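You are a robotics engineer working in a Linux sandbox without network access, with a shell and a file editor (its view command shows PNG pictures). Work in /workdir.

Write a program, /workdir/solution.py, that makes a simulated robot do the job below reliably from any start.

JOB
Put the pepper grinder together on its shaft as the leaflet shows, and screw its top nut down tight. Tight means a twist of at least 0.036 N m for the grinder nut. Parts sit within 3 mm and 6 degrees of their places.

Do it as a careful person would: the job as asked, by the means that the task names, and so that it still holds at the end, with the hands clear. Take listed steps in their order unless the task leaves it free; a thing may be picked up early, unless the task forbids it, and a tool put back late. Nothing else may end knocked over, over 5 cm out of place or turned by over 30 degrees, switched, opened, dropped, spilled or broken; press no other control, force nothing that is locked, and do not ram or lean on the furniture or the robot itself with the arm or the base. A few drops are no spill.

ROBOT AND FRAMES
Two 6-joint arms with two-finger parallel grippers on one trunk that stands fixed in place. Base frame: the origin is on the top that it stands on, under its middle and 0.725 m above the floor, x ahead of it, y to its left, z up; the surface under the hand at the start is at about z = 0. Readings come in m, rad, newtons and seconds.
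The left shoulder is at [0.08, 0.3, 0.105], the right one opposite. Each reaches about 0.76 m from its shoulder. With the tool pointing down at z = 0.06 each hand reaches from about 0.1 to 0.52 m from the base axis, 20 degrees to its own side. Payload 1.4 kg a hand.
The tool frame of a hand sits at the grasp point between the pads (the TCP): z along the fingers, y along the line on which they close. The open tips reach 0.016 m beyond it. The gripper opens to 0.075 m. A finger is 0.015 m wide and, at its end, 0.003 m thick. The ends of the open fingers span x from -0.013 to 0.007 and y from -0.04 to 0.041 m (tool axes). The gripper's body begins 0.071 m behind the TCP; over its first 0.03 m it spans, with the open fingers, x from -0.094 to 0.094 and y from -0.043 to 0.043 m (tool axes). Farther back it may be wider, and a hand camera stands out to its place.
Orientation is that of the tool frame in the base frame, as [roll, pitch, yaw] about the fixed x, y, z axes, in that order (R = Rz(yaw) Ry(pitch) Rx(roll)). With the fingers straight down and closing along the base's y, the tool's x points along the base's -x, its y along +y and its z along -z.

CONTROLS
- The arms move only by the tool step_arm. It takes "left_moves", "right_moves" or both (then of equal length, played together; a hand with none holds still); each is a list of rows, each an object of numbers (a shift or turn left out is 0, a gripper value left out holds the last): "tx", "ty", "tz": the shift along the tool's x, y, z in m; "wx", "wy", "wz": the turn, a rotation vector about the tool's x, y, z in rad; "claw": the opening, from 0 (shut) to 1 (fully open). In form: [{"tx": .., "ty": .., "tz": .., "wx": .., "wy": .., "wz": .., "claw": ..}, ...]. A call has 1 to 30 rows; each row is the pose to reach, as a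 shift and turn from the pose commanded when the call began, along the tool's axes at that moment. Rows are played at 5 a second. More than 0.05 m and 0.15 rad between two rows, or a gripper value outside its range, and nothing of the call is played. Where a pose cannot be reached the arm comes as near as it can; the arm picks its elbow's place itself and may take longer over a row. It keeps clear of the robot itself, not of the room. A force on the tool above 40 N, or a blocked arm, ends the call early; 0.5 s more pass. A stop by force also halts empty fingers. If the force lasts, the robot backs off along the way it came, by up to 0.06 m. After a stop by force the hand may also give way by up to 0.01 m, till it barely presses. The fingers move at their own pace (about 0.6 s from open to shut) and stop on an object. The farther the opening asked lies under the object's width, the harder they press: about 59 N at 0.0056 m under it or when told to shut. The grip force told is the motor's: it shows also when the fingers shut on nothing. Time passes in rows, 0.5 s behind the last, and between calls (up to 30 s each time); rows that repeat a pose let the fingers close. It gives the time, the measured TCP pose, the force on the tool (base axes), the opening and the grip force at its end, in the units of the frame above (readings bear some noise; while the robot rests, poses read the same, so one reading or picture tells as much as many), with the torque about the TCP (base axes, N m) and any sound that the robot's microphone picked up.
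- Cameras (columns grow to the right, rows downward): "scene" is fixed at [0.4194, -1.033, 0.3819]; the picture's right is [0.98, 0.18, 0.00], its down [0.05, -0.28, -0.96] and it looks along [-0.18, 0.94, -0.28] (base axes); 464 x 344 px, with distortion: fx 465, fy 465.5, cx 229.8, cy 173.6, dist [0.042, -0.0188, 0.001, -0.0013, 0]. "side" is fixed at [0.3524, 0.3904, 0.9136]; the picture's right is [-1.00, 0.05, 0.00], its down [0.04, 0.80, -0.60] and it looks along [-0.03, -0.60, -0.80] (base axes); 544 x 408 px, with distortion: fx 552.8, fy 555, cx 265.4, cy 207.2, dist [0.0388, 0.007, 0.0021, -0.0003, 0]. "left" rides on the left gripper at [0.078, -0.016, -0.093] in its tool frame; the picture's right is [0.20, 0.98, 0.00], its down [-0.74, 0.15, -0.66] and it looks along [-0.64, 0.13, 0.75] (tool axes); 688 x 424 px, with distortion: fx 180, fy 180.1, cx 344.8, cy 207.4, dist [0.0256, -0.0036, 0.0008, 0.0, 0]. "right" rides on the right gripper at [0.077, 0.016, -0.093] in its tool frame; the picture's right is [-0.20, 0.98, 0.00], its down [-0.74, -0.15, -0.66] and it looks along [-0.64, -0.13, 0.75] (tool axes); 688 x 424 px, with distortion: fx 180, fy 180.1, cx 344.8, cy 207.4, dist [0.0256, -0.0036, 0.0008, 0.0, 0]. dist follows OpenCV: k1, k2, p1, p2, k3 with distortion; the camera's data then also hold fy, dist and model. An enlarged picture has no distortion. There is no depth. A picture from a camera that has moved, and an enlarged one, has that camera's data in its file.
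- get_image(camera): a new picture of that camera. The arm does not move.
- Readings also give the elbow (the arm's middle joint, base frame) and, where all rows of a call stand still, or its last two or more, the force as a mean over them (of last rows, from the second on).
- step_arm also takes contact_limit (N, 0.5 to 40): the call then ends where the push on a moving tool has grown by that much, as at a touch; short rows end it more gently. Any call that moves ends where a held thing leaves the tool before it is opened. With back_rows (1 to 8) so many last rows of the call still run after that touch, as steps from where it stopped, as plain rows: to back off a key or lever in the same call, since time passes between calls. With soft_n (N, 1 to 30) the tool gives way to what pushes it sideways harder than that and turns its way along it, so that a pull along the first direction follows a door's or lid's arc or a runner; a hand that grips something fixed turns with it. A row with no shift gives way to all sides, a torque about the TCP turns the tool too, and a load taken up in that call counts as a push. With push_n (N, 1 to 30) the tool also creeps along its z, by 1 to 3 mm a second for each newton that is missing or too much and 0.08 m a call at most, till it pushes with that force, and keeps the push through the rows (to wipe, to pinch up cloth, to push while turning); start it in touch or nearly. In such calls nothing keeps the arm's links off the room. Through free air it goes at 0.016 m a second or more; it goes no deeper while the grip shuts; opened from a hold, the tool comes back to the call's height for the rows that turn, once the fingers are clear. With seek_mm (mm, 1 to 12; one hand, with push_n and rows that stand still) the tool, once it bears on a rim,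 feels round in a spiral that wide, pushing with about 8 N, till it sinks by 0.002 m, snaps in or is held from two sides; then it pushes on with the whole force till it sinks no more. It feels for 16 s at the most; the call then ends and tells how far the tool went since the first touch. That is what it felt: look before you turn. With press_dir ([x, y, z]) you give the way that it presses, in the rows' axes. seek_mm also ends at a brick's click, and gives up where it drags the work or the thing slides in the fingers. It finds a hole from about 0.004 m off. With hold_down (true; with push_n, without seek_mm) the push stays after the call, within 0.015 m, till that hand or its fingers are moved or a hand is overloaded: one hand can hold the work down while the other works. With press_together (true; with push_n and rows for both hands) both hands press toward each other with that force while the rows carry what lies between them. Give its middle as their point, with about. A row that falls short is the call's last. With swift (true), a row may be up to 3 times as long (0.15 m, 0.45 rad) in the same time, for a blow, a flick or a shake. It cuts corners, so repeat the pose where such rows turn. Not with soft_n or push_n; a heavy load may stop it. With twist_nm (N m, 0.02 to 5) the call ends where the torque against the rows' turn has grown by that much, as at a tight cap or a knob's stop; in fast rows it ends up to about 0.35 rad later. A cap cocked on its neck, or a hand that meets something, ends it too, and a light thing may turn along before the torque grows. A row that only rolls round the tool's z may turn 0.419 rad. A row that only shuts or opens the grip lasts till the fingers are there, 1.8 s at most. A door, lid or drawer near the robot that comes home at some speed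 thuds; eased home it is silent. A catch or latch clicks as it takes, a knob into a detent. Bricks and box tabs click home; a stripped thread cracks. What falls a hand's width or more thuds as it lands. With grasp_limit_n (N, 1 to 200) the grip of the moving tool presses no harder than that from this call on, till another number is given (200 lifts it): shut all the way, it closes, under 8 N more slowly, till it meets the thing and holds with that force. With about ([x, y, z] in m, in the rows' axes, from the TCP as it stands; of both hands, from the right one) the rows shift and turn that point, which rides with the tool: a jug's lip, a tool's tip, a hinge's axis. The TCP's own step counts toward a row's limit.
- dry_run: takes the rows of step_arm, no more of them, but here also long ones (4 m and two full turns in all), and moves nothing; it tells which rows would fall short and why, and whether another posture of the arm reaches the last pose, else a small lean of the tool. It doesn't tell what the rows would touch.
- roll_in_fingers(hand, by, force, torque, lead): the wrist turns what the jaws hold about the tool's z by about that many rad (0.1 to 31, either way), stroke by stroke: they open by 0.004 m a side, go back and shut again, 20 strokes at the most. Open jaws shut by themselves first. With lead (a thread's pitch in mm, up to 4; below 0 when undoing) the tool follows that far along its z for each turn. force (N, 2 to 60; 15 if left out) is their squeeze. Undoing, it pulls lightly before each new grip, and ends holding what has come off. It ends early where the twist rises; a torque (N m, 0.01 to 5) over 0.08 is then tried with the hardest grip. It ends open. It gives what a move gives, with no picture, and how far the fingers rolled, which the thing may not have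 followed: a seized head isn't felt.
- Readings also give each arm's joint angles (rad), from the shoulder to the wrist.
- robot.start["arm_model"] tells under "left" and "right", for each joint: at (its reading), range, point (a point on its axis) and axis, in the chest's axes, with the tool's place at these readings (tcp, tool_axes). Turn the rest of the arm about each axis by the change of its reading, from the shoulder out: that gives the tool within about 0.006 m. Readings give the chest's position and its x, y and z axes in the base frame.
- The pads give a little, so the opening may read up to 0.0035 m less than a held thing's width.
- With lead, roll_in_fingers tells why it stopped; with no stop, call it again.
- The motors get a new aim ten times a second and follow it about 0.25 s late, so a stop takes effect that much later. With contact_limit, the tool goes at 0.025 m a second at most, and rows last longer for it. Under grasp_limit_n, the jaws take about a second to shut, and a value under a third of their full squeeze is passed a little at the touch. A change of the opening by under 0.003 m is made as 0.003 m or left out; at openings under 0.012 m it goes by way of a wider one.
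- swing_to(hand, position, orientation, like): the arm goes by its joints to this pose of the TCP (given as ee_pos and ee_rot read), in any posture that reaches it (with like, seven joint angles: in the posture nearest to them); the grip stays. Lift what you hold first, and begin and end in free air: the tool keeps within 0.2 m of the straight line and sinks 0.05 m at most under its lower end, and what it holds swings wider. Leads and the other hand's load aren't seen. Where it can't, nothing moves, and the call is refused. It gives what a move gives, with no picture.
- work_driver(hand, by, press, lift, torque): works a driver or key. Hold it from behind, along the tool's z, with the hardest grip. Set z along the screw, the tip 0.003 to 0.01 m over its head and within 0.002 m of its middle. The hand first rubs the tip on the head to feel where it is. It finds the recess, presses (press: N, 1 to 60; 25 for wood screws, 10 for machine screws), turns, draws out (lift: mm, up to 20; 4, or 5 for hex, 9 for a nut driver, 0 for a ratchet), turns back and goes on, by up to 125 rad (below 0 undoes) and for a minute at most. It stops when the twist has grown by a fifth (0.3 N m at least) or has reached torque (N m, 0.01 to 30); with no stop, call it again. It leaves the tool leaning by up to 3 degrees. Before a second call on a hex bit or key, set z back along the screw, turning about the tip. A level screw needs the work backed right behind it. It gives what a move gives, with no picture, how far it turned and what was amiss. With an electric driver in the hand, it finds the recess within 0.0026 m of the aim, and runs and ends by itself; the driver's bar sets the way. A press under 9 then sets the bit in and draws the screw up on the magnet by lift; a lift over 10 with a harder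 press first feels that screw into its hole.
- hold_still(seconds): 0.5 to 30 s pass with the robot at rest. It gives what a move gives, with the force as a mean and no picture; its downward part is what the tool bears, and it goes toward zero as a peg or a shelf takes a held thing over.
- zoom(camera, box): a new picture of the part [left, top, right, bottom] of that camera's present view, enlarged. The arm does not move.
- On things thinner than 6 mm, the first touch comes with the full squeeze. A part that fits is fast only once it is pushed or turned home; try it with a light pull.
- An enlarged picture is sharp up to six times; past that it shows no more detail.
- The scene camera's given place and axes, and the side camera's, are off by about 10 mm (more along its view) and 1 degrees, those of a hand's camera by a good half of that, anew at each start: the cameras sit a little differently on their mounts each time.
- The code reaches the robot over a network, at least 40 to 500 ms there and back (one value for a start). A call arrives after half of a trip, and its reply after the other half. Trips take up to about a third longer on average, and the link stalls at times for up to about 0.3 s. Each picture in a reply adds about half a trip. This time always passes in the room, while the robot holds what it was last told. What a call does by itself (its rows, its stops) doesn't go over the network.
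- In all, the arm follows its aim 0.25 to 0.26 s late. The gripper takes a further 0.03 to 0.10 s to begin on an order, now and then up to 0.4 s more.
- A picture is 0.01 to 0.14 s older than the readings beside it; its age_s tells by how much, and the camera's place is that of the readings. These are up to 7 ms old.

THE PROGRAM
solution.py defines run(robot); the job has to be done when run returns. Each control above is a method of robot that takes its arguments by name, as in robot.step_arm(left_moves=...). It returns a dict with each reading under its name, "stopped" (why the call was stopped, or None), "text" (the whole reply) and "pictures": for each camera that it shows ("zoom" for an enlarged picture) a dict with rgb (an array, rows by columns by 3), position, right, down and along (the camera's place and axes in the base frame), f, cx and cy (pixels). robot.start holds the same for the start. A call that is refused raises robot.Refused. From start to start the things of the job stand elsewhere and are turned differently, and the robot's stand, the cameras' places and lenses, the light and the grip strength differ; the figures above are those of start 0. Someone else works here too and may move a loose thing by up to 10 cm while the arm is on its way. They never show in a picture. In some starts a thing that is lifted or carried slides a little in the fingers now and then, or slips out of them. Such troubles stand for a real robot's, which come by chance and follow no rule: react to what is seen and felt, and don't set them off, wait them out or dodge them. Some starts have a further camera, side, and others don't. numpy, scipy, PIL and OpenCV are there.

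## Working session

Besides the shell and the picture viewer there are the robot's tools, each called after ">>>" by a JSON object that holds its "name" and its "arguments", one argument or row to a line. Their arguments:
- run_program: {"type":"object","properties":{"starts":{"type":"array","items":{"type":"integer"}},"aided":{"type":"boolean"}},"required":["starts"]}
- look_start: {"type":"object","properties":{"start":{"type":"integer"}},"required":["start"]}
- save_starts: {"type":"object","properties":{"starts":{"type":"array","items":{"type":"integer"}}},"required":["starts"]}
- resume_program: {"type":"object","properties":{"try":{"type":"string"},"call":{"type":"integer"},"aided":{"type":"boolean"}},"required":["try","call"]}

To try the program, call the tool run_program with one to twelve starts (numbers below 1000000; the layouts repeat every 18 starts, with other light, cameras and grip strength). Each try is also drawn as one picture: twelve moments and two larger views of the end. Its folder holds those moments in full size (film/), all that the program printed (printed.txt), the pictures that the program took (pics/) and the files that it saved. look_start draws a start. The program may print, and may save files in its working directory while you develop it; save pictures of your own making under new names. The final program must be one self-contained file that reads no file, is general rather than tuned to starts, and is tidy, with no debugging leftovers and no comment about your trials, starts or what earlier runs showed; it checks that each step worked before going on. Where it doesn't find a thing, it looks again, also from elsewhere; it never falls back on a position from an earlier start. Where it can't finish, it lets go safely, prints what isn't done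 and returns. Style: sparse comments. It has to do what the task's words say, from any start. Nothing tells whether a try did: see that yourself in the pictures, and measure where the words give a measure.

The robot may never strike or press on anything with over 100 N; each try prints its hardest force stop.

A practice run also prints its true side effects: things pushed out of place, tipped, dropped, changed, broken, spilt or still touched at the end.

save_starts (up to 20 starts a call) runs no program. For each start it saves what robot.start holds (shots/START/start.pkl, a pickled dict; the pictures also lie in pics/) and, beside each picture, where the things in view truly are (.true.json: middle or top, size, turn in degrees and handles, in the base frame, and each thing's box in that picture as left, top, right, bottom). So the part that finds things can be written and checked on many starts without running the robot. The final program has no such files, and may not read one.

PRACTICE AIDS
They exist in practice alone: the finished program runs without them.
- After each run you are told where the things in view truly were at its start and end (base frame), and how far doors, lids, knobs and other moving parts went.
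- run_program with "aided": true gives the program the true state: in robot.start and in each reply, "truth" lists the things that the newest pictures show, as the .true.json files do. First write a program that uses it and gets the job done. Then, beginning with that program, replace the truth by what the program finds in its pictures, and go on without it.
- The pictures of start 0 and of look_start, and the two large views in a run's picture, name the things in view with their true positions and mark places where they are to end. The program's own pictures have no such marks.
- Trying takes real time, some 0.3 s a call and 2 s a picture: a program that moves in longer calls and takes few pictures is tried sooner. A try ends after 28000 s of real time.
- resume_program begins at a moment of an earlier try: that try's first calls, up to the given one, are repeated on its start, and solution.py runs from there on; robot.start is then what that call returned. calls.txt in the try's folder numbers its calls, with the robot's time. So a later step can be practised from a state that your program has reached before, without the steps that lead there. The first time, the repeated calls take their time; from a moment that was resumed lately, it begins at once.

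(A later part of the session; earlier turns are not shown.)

View /workdir/dev/ov_side_0.png

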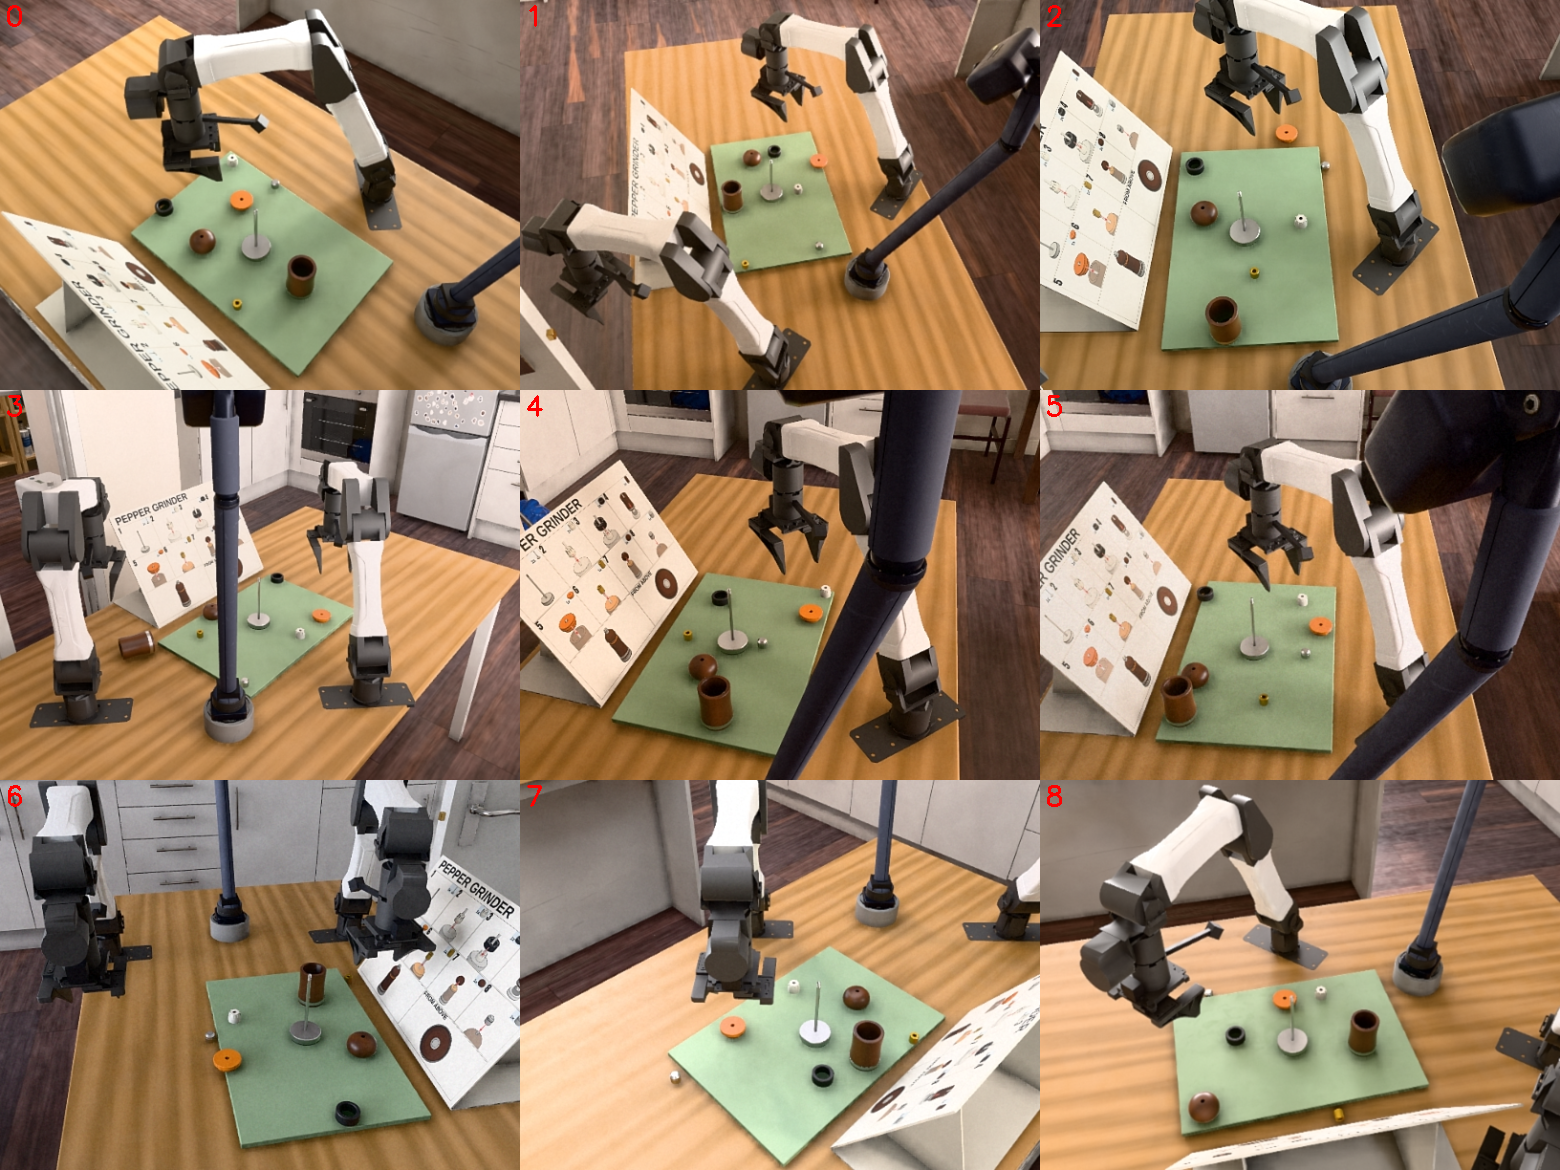

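View /workdir/dev/ov_side_1.png

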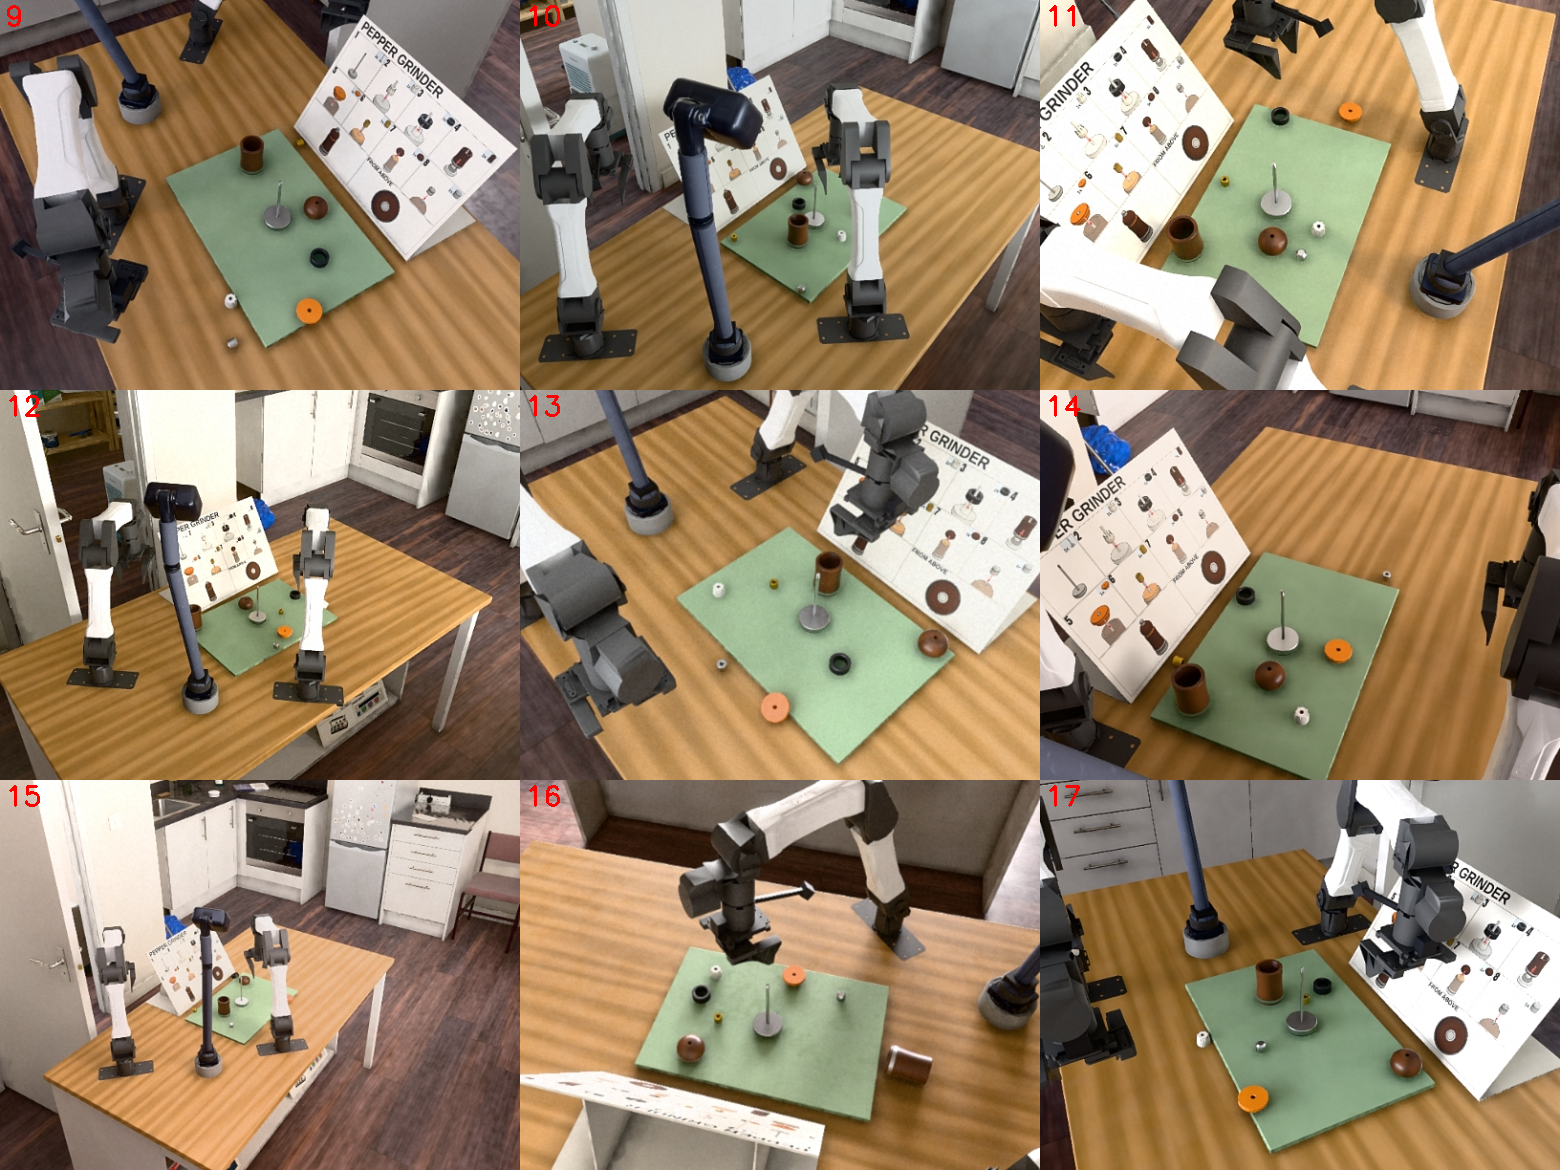

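View /workdir/dev/ov_scene_0.png

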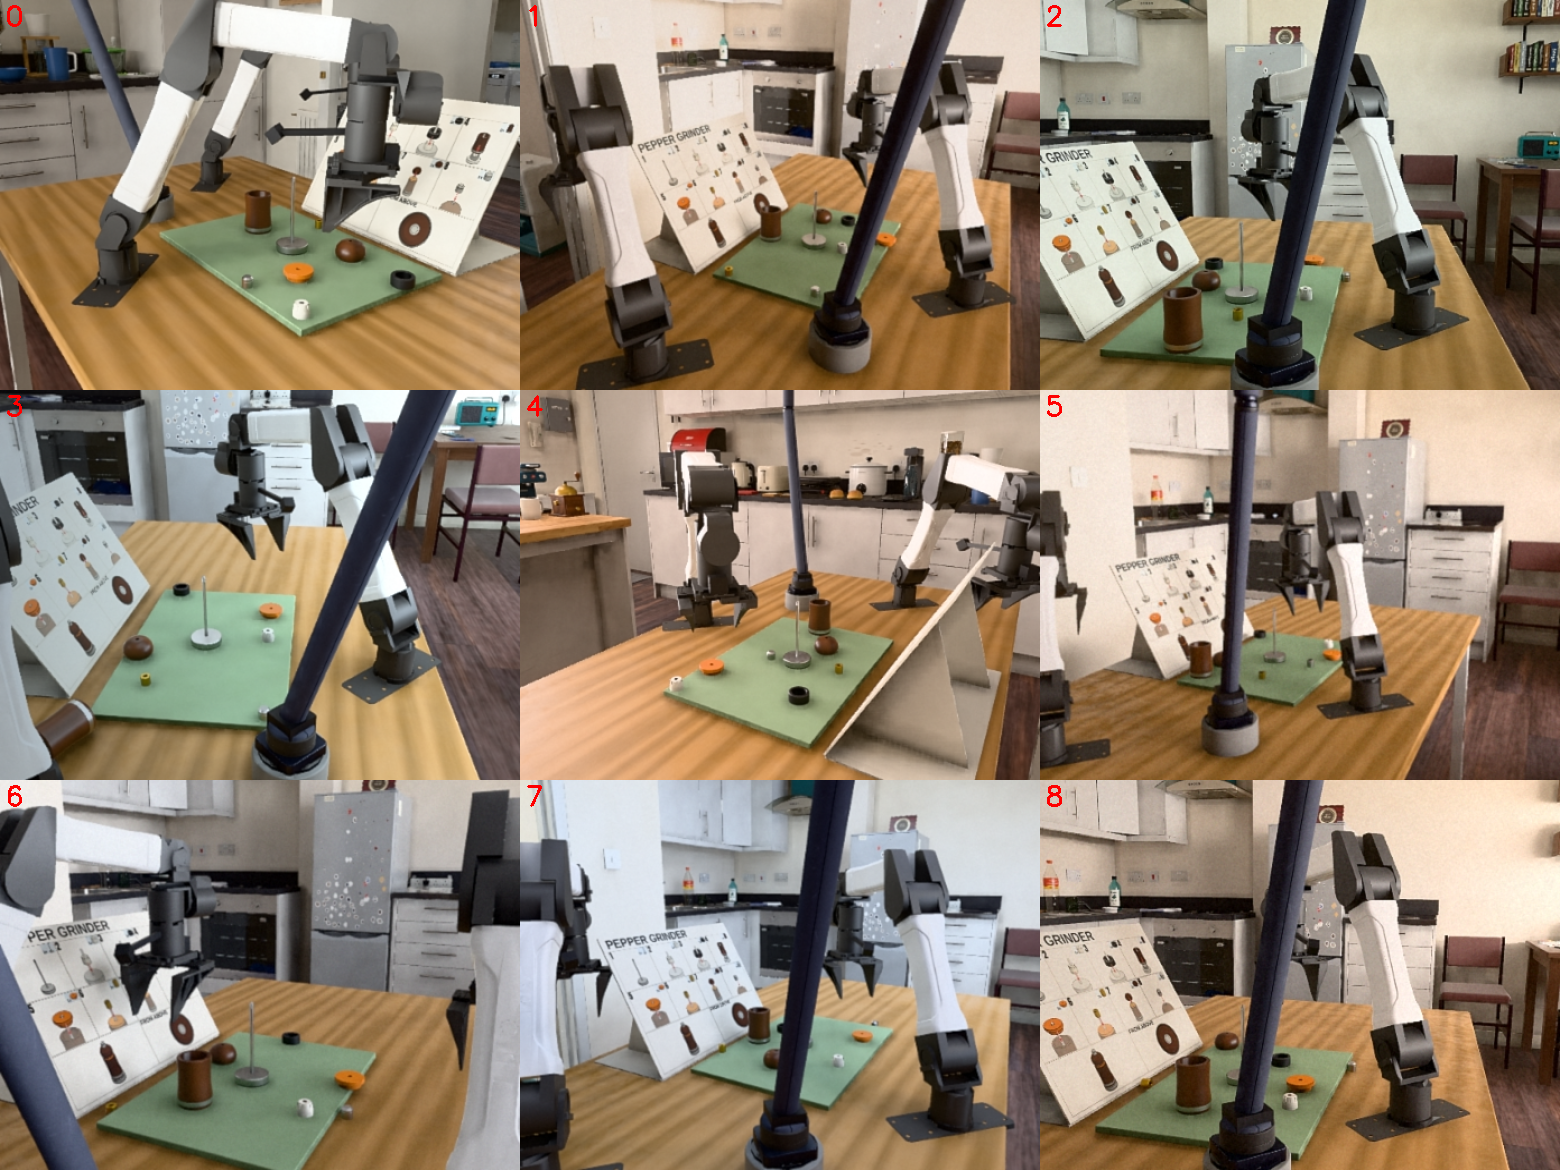

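View /workdir/dev/ov_scene_1.png

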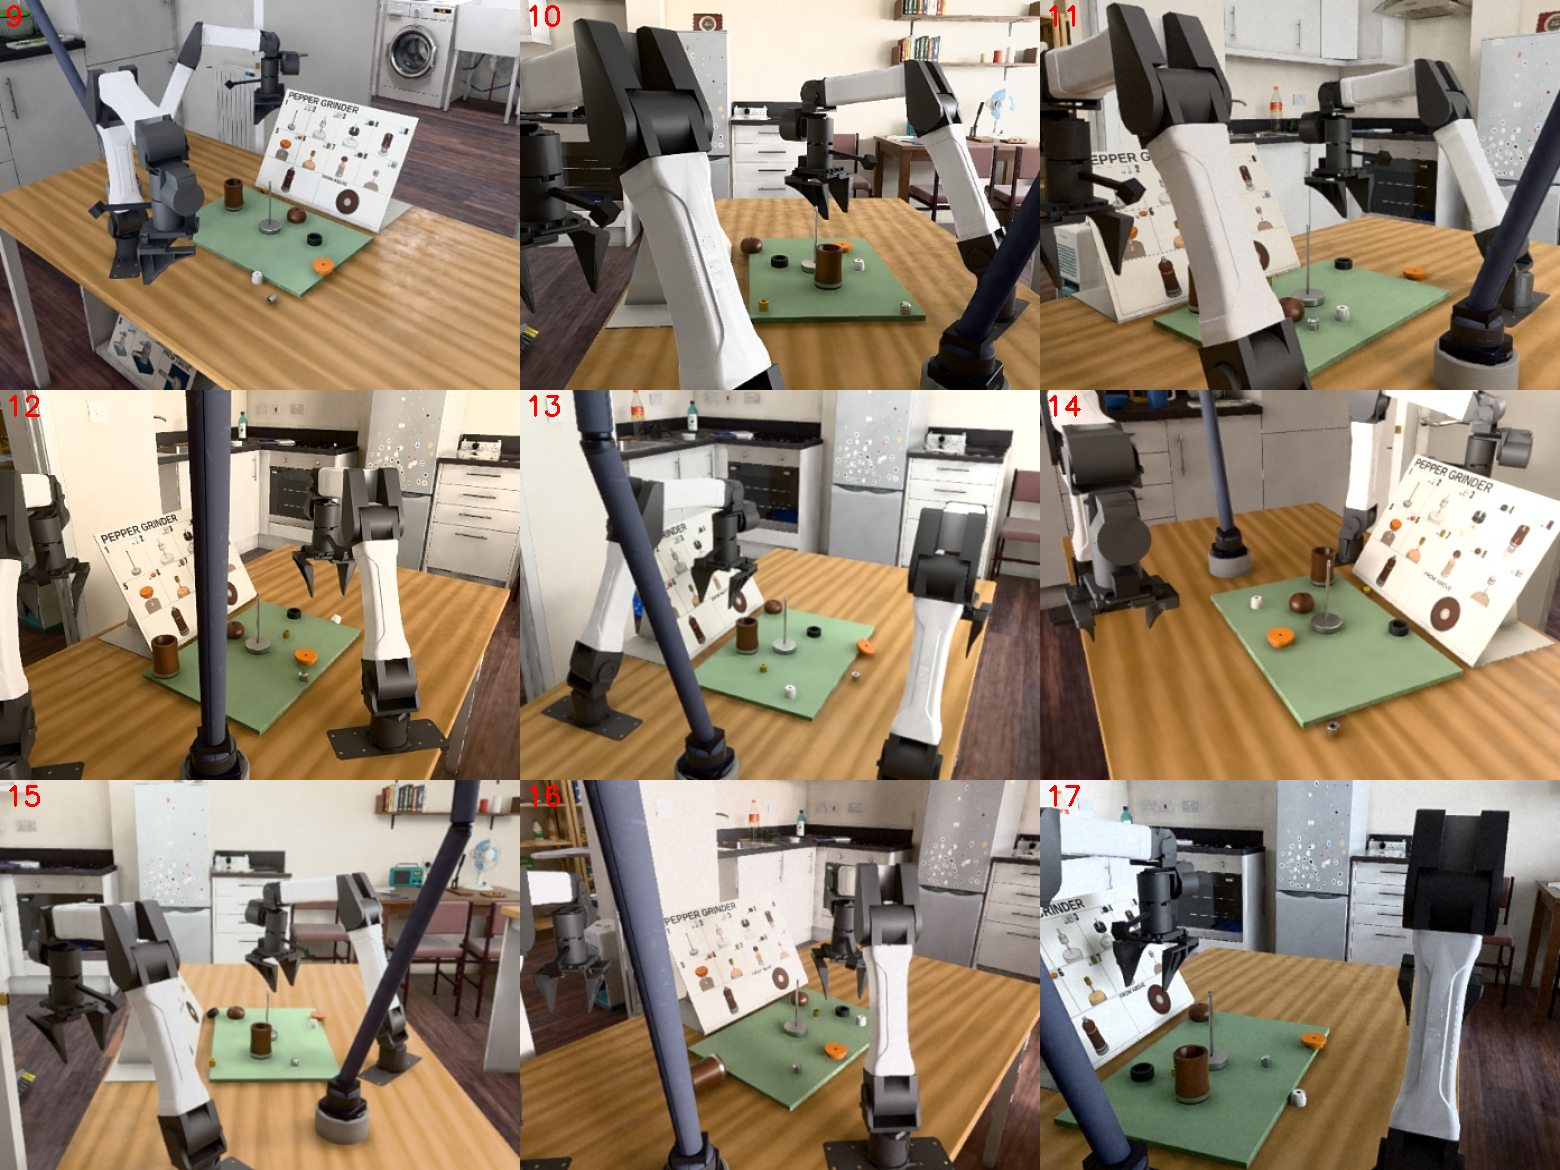

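```bash
cd /workdir; cat > solution.py <<'E'
import numpy as np, time
from PIL import Image
def run(robot):
    print([k for k in robot.start.keys()])
    print([m for m in dir(robot) if not m.startswith('_')])
    print(robot.start.get('truth'))
    def z(cam, box, name):
        r = robot.zoom(camera=cam, box=[int(b) for b in box])
        p = r['pictures']['zoom']
        print(name, {k:(v if k!='rgb' else v.shape) for k,v in p.items()}, r['text'], list(r.keys()))
        Image.fromarray(p['rgb']).save(name+'.png')
    z('side',[300,10,544,280],'leaf_all')
    z('side',[320,20,440,130],'leaf_a')
    z('side',[410,70,540,200],'leaf_b')
    z('side',[310,80,430,190],'leaf_c')
    z('side',[380,140,500,260],'leaf_d')
    z('side',[230,130,350,250],'parts_a')
    z('side',[220,250,350,370],'parts_b')
E
```

```text
(no output)
```

>>> {"name": "run_program", "arguments": {
  "starts": [9],
  "aided": true
}}

```text
start 9: the program ran to its end; ended at 2 s after 7 calls; force stops 0; side effects: none; picture: runs/002_start9/film.png
truly, at the start (base frame, m): grinding cone middle [0.359, -0.432, 0.01], turned -29.0 degrees; grinding ring middle [0.506, -0.304, 0.021], turned 121.0 degrees; grinder barrel middle [0.314, -0.107, 0.05], turned 83.0 degrees; shaft guide middle [0.508, -0.42, 0.02], turned 13.0 degrees; drive collar middle [0.405, -0.008, 0.008], turned 136.0 degrees; grinder head middle [0.477, -0.19, 0.028], turned -57.0 degrees; grinder nut middle [0.385, -0.51, 0.009], turned 133.0 degrees; utility room door lever middle [0.487, 0.479, 0.296], turned to -0.0 degrees (shut 0.0, open 40.0); grinder leaflet middle [0.597, -0.039, 0.133], turned -45.0 degrees; grinder board middle [0.396, -0.24, 0.006], turned -45.0 degrees; grinder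 foot middle [0.403, -0.233, 0.08], turned -45.0 degrees
truly, at the end (base frame, m): grinding cone middle [0.359, -0.432, 0.01], turned -29.0 degrees; grinding ring middle [0.506, -0.304, 0.021], turned 121.0 degrees; grinder barrel middle [0.314, -0.107, 0.05], turned 83.0 degrees; shaft guide middle [0.508, -0.42, 0.02], turned 13.0 degrees; drive collar middle [0.405, -0.008, 0.008], turned 136.0 degrees; grinder head middle [0.477, -0.19, 0.028], turned -57.0 degrees; grinder nut middle [0.385, -0.51, 0.009], turned 133.0 degrees; utility room door lever middle [0.487, 0.479, 0.296], turned to -0.0 degrees (shut 0.0, open 40.0); grinder leaflet middle [0.597, -0.039, 0.133], turned -45.0 degrees; grinder board middle [0.396, -0.24, 0.006], turned -45.0 degrees; grinder foot middle [0.403, -0.233, 0.08], turned -45.0 degrees
truly, parts that move: utility room door lever turns from 0 (shut) to 40 (open) degrees: -0 at the start, -0 to -0 on the way, -0 at the end
own ['stopped', 'text', '1.53 times; it has an f, cx and cy of its own', 'truth', 'pictures']
leaf_a {'position': array([ 0.4924, -0.7921,  0.9085]), 'right': array([0.9682, 0.25  , 0.    ]), 'down': array([ 0.2064, -0.7992, -0.5645]), 'along': array([-0.1411,  0.5466, -0.8254]), 'f': 1948.6, 'cx': -156.3, 'cy': 697.1, 'age_s': 0.022, 'rgb': (410, 544, 3)} 3.75 times; it has an f, cx and cy of its own ['stopped', 'text', '3.75 times; it has an f, cx and cy of its own', 'truth', 'pictures']
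leaf_b {'position': array([ 0.4924, -0.7921,  0.9085]), 'right': array([0.9682, 0.25  , 0.    ]), 'down': array([ 0.2064, -0.7992, -0.5645]), 'along': array([-0.1411,  0.5466, -0.8254]), 'f': 1650.9, 'cx': -339.2, 'cy': 432.6, 'age_s': 0.036, 'rgb': (410, 544, 3)} 3.18 times; it has an f, cx and cy of its own ['stopped', 'text', '3.18 times; it has an f, cx and cy of its own', 'truth', 'pictures']
leaf_c {'position': array([ 0.4924, -0.7921,  0.9085]), 'right': array([0.9682, 0.25  , 0.    ]), 'down': array([ 0.2064, -0.7992, -0.5645]), 'along': array([-0.1411,  0.5466, -0.8254]), 'f': 1944.2, 'cx': -118.4, 'cy': 473.7, 'age_s': 0.05, 'rgb': (410, 544, 3)} 3.74 times; it has an f, cx and cy of its own ['stopped', 'text', '3.74 times; it has an f, cx and cy of its own', 'truth', 'pictures']
leaf_d {'position': array([ 0.4924, -0.7921,  0.9085]), 'right': array([0.9682, 0.25  , 0.    ]), 'down': array([ 0.2064, -0.7992, -0.5645]), 'along': array([-0.1411,  0.5466, -0.8254]), 'f': 1784.4, 'cx': -324.4, 'cy': 229.6, 'age_s': 0.031, 'rgb': (410, 544, 3)} 3.43 times; it has an f, cx and cy of its own ['stopped', 'text', '3.43 times; it has an f, cx and cy of its own', 'truth', 'pictures']
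parts_a {'position': array([ 0.4924, -0.7921,  0.9085]), 'right': array([0.9682, 0.25  , 0.    ]), 'down': array([ 0.2064, -0.7992, -0.5645]), 'along': array([-0.1411,  0.5466, -0.8254]), 'f': 1780.7, 'cx': 187.7, 'cy': 263.5, 'age_s': 0.045, 'rgb': (410, 544, 3)} 3.43 times; it has an f, cx and cy of its own ['stopped', 'text', '3.43 times; it has an f, cx and cy of its own', 'truth', 'pictures']
parts_b {'position': array([ 0.4924, -0.7921,  0.9085]), 'right': array([0.9682, 0.25  , 0.    ]), 'down': array([ 0.2064, -0.7992, -0.5645]), 'along': array([-0.1411,  0.5466, -0.8254]), 'f': 1793.0, 'cx': 204.3, 'cy': -146.8, 'age_s': 0.026, 'rgb': (410, 544, 3)} 3.45 times; it has an f, cx and cy of its own ['stopped', 'text', '3.45 times; it has an f, cx and cy of its own', 'truth', 'pictures']
```

```bash
cd /workdir; ls -R runs/002_start9; head -c 1500 runs/002_start9/printed.txt; cat runs/002_start9/calls.txt; cat > dev/mont.py <<'E'
import sys, numpy as np
from PIL import Image, ImageDraw
def mont(files,out,cols=2,w=None,label=True):
    ims=[Image.open(f).convert('RGB') for f in files]
    if w: ims=[i.resize((w,int(i.height*w/i.width)),Image.LANCZOS) for i in ims]
    W=max(i.width for i in ims);H=max(i.height for i in ims)
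    rows=(len(ims)+cols-1)//cols
    M=Image.new('RGB',(W*cols,H*rows))
    for k,i in enumerate(ims):
        if label: ImageDraw.Draw(i).text((3,3),files[k].split('/')[-1],fill=(255,0,255))
        M.paste(i,((k%cols)*W,(k//cols)*H))
    M.save(out)
if __name__=='__main__':
    out,cols,w=sys.argv[1],int(sys.argv[2]),int(sys.argv[3])
    mont(sys.argv[4:],out,cols,w or None)
E
cd runs/002_start9; python3 ../../dev/mont.py ../../dev/m.png 2 0 leaf_a.png leaf_b.png leaf_c.png leaf_d.png parts_a.png parts_b.png
```

```text
runs/002_start9:
calls.txt
film
film.png
leaf_a.png
leaf_all.png
leaf_b.png
leaf_c.png
leaf_d.png
parts_a.png
parts_b.png
pics
printed.txt
solution.py

runs/002_start9/film:
00_0s.png
01_0s.png
02_0s.png
03_0s.png
04_0s.png
05_0s.png
06_2s.png
07_2s.png
08_2s.png
09_2s.png
10_2s.png
11_2s.png

runs/002_start9/pics:
000_left.json
000_left.png
000_right.json
000_right.png
000_scene.json
000_scene.png
000_side.json
000_side.png
001_zoom.json
001_zoom.png
002_zoom.json
002_zoom.png
003_zoom.json
003_zoom.png
004_zoom.json
004_zoom.png
005_zoom.json
005_zoom.png
006_zoom.json
006_zoom.png
007_zoom.json
007_zoom.png
['stopped', 'text', 'clock', 'left_ee_pos', 'left_ee_rot', 'left_force', 'left_wrist_torque', 'left_width', 'left_finger_force', 'left_joint angles', 'left_elbow', 'right_ee_pos', 'right_ee_rot', 'right_force', 'right_wrist_torque', 'right_width', 'right_finger_force', 'right_joint angles', 'right_elbow', 'chest position', 'chest axes', 'truth', 'pictures', 'arm_model']
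['Refused', 'start']
[{'name': 'grinding cone', 'centre': [0.359, -0.432, 0.01], 'size': [0.024, 0.024, 0.019], 'yaw': -29.0, 'tilt': 0, 'foot_top_z': [0.0, 0.019]}, {'name': 'grinding ring', 'centre': [0.506, -0.304, 0.021], 'size': [0.038, 0.038, 0.017], 'yaw': 121.0, 'tilt': 0, 'foot_top_z': [0.012, 0.029]}, {'name': 'grinder barrel', 'centre': [0.314, -0.107, 0.05], 'size': [0.052, 0.052, 0.075], 'yaw': 83.0, 'tilt': 0, 'foot_top_z': [0.012, 0.087]}, {'name': 'shaft guide', 'centre': [0.508, -0.42, 0.02], 'size': [0.048, 0.048, 0.016], 'yaw': 13.0, 'tilt': 0, 'foot_top_z': [0.012, 0.028]}, {'name': 'drive collar', 'centre': [0.405, -0.008, 0.008], 'size': [0.016, 0.016, 0.016], 'yaw': 136.0, 'tilt': 90, 'foot_top_z': [-0.004, 0.019]}, {'name': 'grinder head', 'centre': [0.477, -0.19, 0.028], 'size': [0.052, 0.052, 0.031], 'yaw': -57.0, 'tilt': 0, 'foot_top_z': [0.012, 0.043]}, {'name': 'grinder nut', 'centre': [0.385, -0.51, 0.009], 'size': [0.018, 0.018, 0.017], 'yaw': 133.0, 'tilt': 90, 'foot_top_z': [-0.004, 0.022]}, {'name': 'utility room door lever', 'centre': [0.487, 0.479, 0.296], 'handles': [[0.4511 0.1 s zoom
2 0.4 s zoom
3 0.7 s zoom
4 0.9 s zoom
5 1.2 s zoom
6 1.5 s zoom
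7 1.8 s zoom
```

View /workdir/dev/m.png

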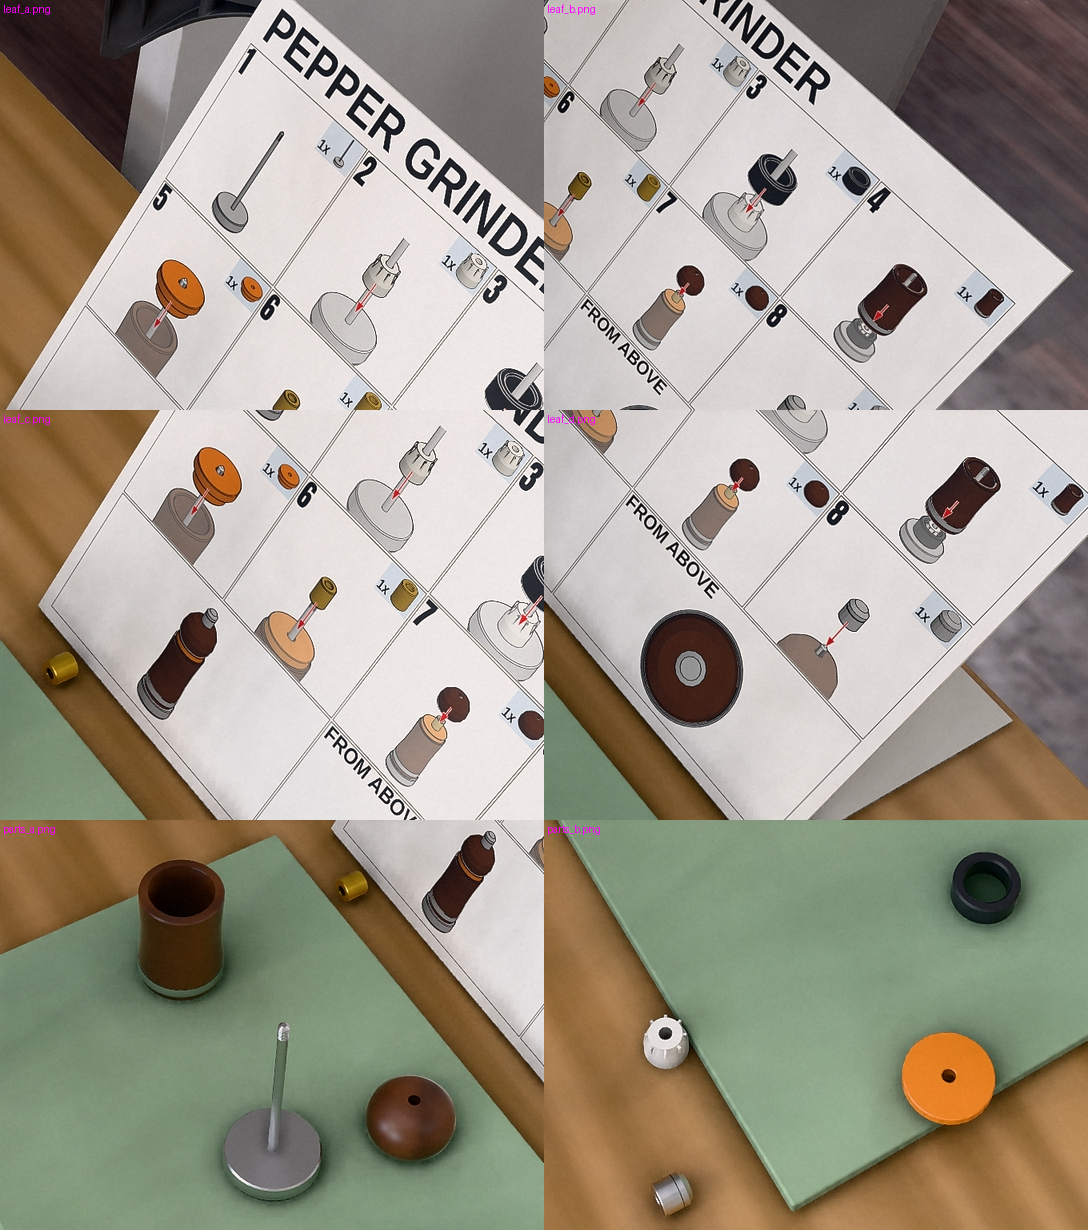

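>>> {"name": "look_start", "arguments": {
  "start": 13
}}

```text
clock: 0.0
left_ee_pos: [0.3888, 0.2193, 0.1342]
left_ee_rot: [-3.136, 0.003, 3.14]
left_force: [-0.1, 0.6, -0.1]
left_wrist_torque: [0.0, 0.0, 0.03]
left_width: 0.075
left_finger_force: 0.0
left_joint angles: [0.211, 0.429, 0.0, 1.265, 1.443, 1.567, 0.209]
left_elbow: [0.187, 0.273, 0.3449]
right_ee_pos: [0.3969, -0.2983, 0.1349]
right_ee_rot: [3.14, -0.003, 3.138]
right_force: [0.0, -0.2, -0.4]
right_wrist_torque: [0.04, 0.01, 0.03]
right_width: 0.075
right_finger_force: 0.1
right_joint angles: [0.003, 0.436, 0.0, 1.253, 1.456, 1.569, 0.007]
right_elbow: [0.1911, -0.3002, 0.344]
chest position: [0.0001, 0.0, 0.1049]
chest axes: [[1.0, 0.0, 0.0], [0.0, 1.0, 0.0], [0.0, 0.0, 1.0]]
pictures: runs/003_start13/pics/000_scene.png, runs/003_start13/pics/000_right.png, runs/003_start13/pics/000_left.png, runs/003_start13/pics/000_side.png
```

```bash
cd /workdir; python3 dev/mont.py dev/m.png 2 0 runs/003_start13/pics/000_{scene,side,left,right}.png; ls runs/003_start13 runs/003_start13/pics
```

```text
runs/003_start13:
pics

runs/003_start13/pics:
000_left.json
000_left.png
000_right.json
000_right.png
000_scene.json
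000_scene.png
000_side.json
000_side.png
```

View /workdir/dev/m.png

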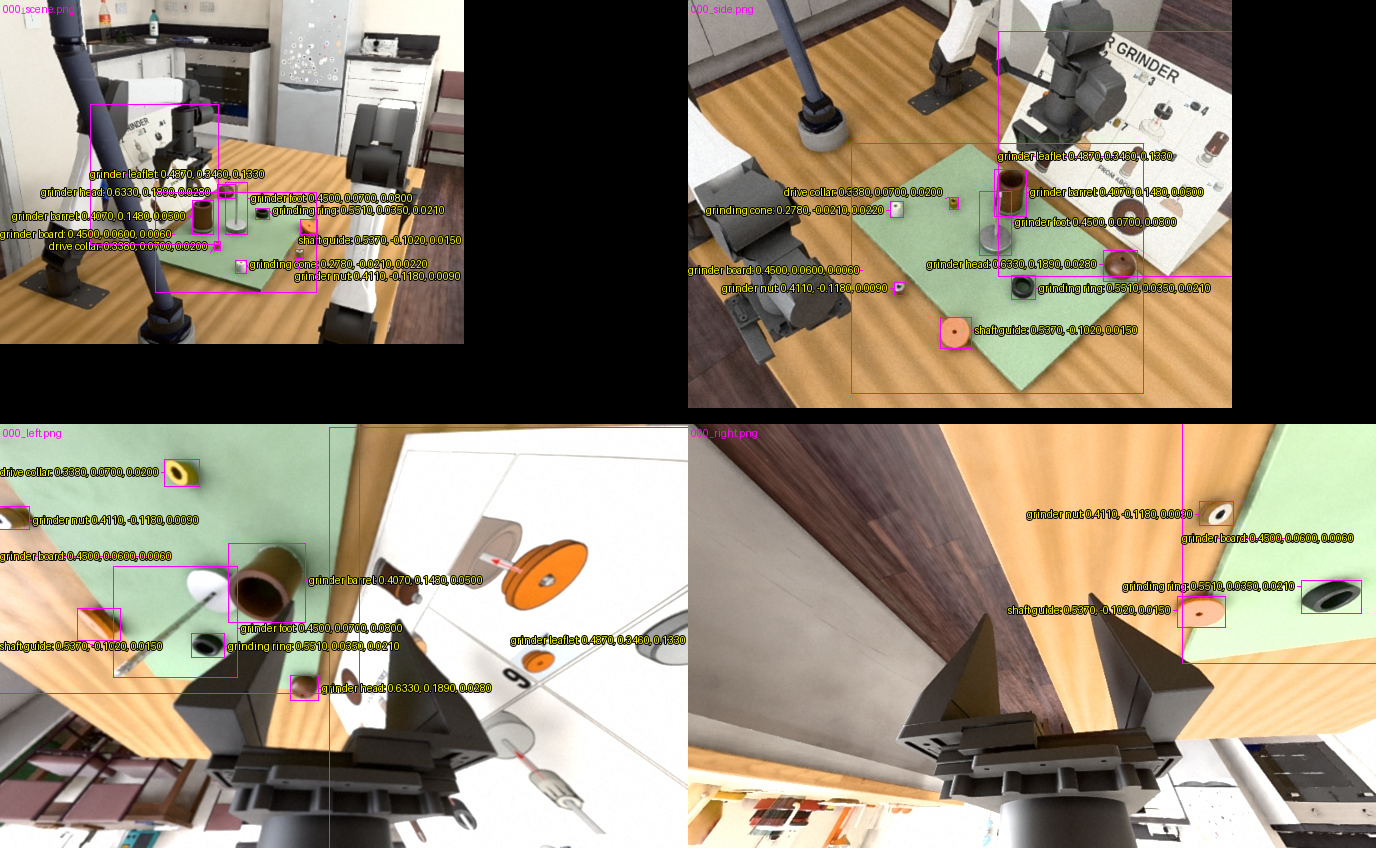

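```bash
cd /workdir
cat > dev/kin.py <<'E'
import numpy as np
from scipy.spatial.transform import Rotation as Rot
def rotv(v): return Rot.from_rotvec(v).as_matrix()
def logr(R): return Rot.from_matrix(R).as_rotvec()
def T_(R,p):
    T=np.eye(4);T[:3,:3]=R;T[:3,3]=p;return T
IDX=[0,1,3,4,5,6]
class Kin:
    def __init__(s,start,side):
        m=start['arm_model'][side]
        C=np.array(start['chest axes']).T; c=np.array(start['chest position'])
        s.q0=np.array(m['at'])[IDX]; s.rng=np.array(m['range'])[IDX]
        s.pt=np.array(m['point'])[IDX]@C.T+c
        ax=np.array(m['axis'])[IDX]@C.T; s.ax=ax/np.linalg.norm(ax,axis=1)[:,None]
        U,_,V=np.linalg.svd(C@np.array(m['tool_axes']).T)
        s.T0=T_(U@V,C@np.array(m['tcp'])+c)
    def chain(s,q):
        T=np.eye(4);P=[];A=[]
        for i in range(6):
            P.append(T[:3,:3]@s.pt[i]+T[:3,3]);A.append(T[:3,:3]@s.ax[i])
            R=rotv(s.ax[i]*(q[i]-s.q0[i]))
            T=T@T_(R,s.pt[i]-R@s.pt[i])
        return T@s.T0,np.array(P),np.array(A)
    def fk(s,q): return s.chain(q)[0]
    def jac(s,q):
        T,P,A=s.chain(q)
        return T,np.vstack([np.cross(A,T[:3,3]-P).T,A.T])
    def ik(s,Tg,q,it=60):
        q=np.array(q,float)
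        for _ in range(it):
            T,J=s.jac(q)
            e=np.r_[Tg[:3,3]-T[:3,3],logr(Tg[:3,:3]@T[:3,:3].T)]
            if np.abs(e).max()<1e-6: break
            W=np.array([1,1,1,.2,.2,.2])
            Jw=J*W[:,None]
            d=np.linalg.solve(Jw.T@Jw+1e-5*np.eye(6),Jw.T@(e*W))
            q=np.clip(q+d*min(1,.4/np.abs(d).max()),s.rng[:,0],s.rng[:,1])
        return q,np.linalg.norm(e[:3]),np.linalg.norm(e[3:])
def pose_of(r,side):
    return T_(Rot.from_euler('xyz',r[side+'_ee_rot']).as_matrix(),r[side+'_ee_pos'])
def q_of(r,side): return np.array(r[side+'_joint angles'])[IDX]
def tool_R(yaw,tilt=0.):
    """yaw: heading of the tool's -x; tilt>0: fingers point forward (camera lower)"""
    return rotv([0,0,yaw])@rotv([0,-tilt,0])@np.diag([-1.,1,-1])
E
cat > dev/exp1.py <<'E'
import pickle, time
LOG=[]
def run(robot):
    st=robot.start; side='right'
    K=Kin(st,side)
    cmd=[None]
    def log(tag,r):
        T=pose_of(r,side); q=q_of(r,side)
        qc=K.ik(cmd[0],q)[0] if cmd[0] is not None else q
        print(tag,'t',r['clock'],'pos',T[:3,3],'err mm',np.round((T[:3,3]-cmd[0][:3,3])*1e3,1),'dq mrad',np.round((q-qc)*1e3),'F',r[side+'_force'],r[side+'_wrist_torque'],'fkerr',np.round((K.fk(q)[:3,3]-T[:3,3])*1e3,1),r['stopped'])
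        LOG.append((tag,cmd[0].copy(),{k:v for k,v in r.items() if k not in('pictures',)}))
    def go(T,tag,n=None,**kw):
        D=np.linalg.inv(cmd[0])@T; t=D[:3,3]; w=logr(D[:3,:3])
        n=n or int(max(1,np.ceil(max(np.linalg.norm(t)/.03,np.linalg.norm(w)/.12))))
        rows=[dict(zip(['tx','ty','tz','wx','wy','wz'],map(float,np.r_[t,w]*(i+1)/n))) for i in range(n)]
        r=robot.step_arm(**{side+'_moves':rows},**kw); cmd[0]=T.copy(); log(tag,r); return r
    T=T_(tool_R(0),[.36,-.3,.2])
    r=robot.swing_to(hand=side,position=T[:3,3].tolist(),orientation=Rot.from_matrix(T[:3,:3]).as_euler('xyz').tolist()); cmd[0]=T.copy(); log('swing',r); print(r['text']); print(list(r['pictures'].keys()) if 'pictures' in r else None)
    r=robot.hold_still(seconds=1); log('hold',r); print(r['text'])
    r=robot.dry_run(right_moves=[{'tx':-.05},{'tx':-.3},{'wy':.5},{'wz':2.5}]); print(r)
    for ax in range(3):
        for d in [2,2,2,2,2,2,-2,-2,-2,-2,-2,-2,-2,-2]:
            T=cmd[0].copy(); T[ax,3]+=d*1e-3; r=go(T,f'ax{ax} {d}')
    print(r['text'], list(r.get('pictures',{}).keys()))
    r=robot.hold_still(seconds=3); log('hold',r)
    for ax in range(3):
        for d in [40,-80,40]:
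            T=cmd[0].copy(); T[ax,3]+=d*1e-3; r=go(T,f'ax{ax} {d}')
            r=robot.hold_still(seconds=1); log('hold',r)
    pickle.dump(LOG,open('log.pkl','wb'))
E
cat dev/kin.py dev/exp1.py > solution.py
```

```text
(no output)
```

>>> {"name": "run_program", "arguments": {
  "starts": [0]
}}

```text
start 0: the program crashed; ended at 0 s after 1 calls; force stops 0; side effects: none; picture: runs/004_start0/film.png
truly, at the start (base frame, m): grinding cone middle [0.371, -0.392, 0.022], turned 109.0 degrees; grinding ring middle [0.518, -0.272, 0.021], turned 83.0 degrees; grinder barrel middle [0.255, -0.075, 0.05], turned 110.0 degrees; shaft guide middle [0.356, -0.278, 0.02], turned -123.0 degrees; drive collar middle [0.374, -0.042, 0.02], turned -102.0 degrees; grinder head middle [0.438, -0.18, 0.028], turned -60.0 degrees; grinder nut middle [0.281, -0.32, 0.021], turned -179.0 degrees; grinder foot middle [0.332, -0.163, 0.08], turned -45.0 degrees; grinder board middle [0.325, -0.17, 0.006], turned -45.0 degrees; utility room door lever middle [0.416, 0.549, 0.296], turned to -0.0 degrees (shut 0.0, open 40.0); grinder leaflet middle [0.537, 0.018, 0.133], turned -47.0 degrees
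truly, at the end (base frame, m): grinding cone middle [0.371, -0.392, 0.022], turned 109.0 degrees; grinding ring middle [0.518, -0.272, 0.021], turned 83.0 degrees; grinder barrel middle [0.255, -0.075, 0.05], turned 110.0 degrees; shaft guide middle [0.356, -0.278, 0.02], turned -123.0 degrees; drive collar middle [0.374, -0.042, 0.02], turned -102.0 degrees; grinder head middle [0.438, -0.18, 0.028], turned -60.0 degrees; grinder nut middle [0.281, -0.32, 0.021], turned -179.0 degrees; grinder foot middle [0.332, -0.163, 0.08], turned -45.0 degrees; grinder board middle [0.325, -0.17, 0.006], turned -45.0 degrees; utility room door lever middle [0.416, 0.549, 0.296], turned to -0.0 degrees (shut 0.0, open 40.0); grinder leaflet middle [0.537, 0.018, 0.133], turned -47.0 degrees
truly, parts that move: utility room door lever turns from 0 (shut) to 40 (open) degrees: -0 at the start, -0 to -0 on the way, -0 at the end
Traceback (most recent call last):
  File "solution.py", line 62, in run
    r=robot.swing_to(hand=side,position=T[:3,3].tolist(),orientation=Rot.from_matrix(T[:3,:3]).as_euler('xyz').tolist()); cmd[0]=T.copy(); log('swing',r); print(r['text']); print(list(r['pictures'].keys()) if 'pictures' in r else None)
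Refused: it found no way there; nothing moved
```

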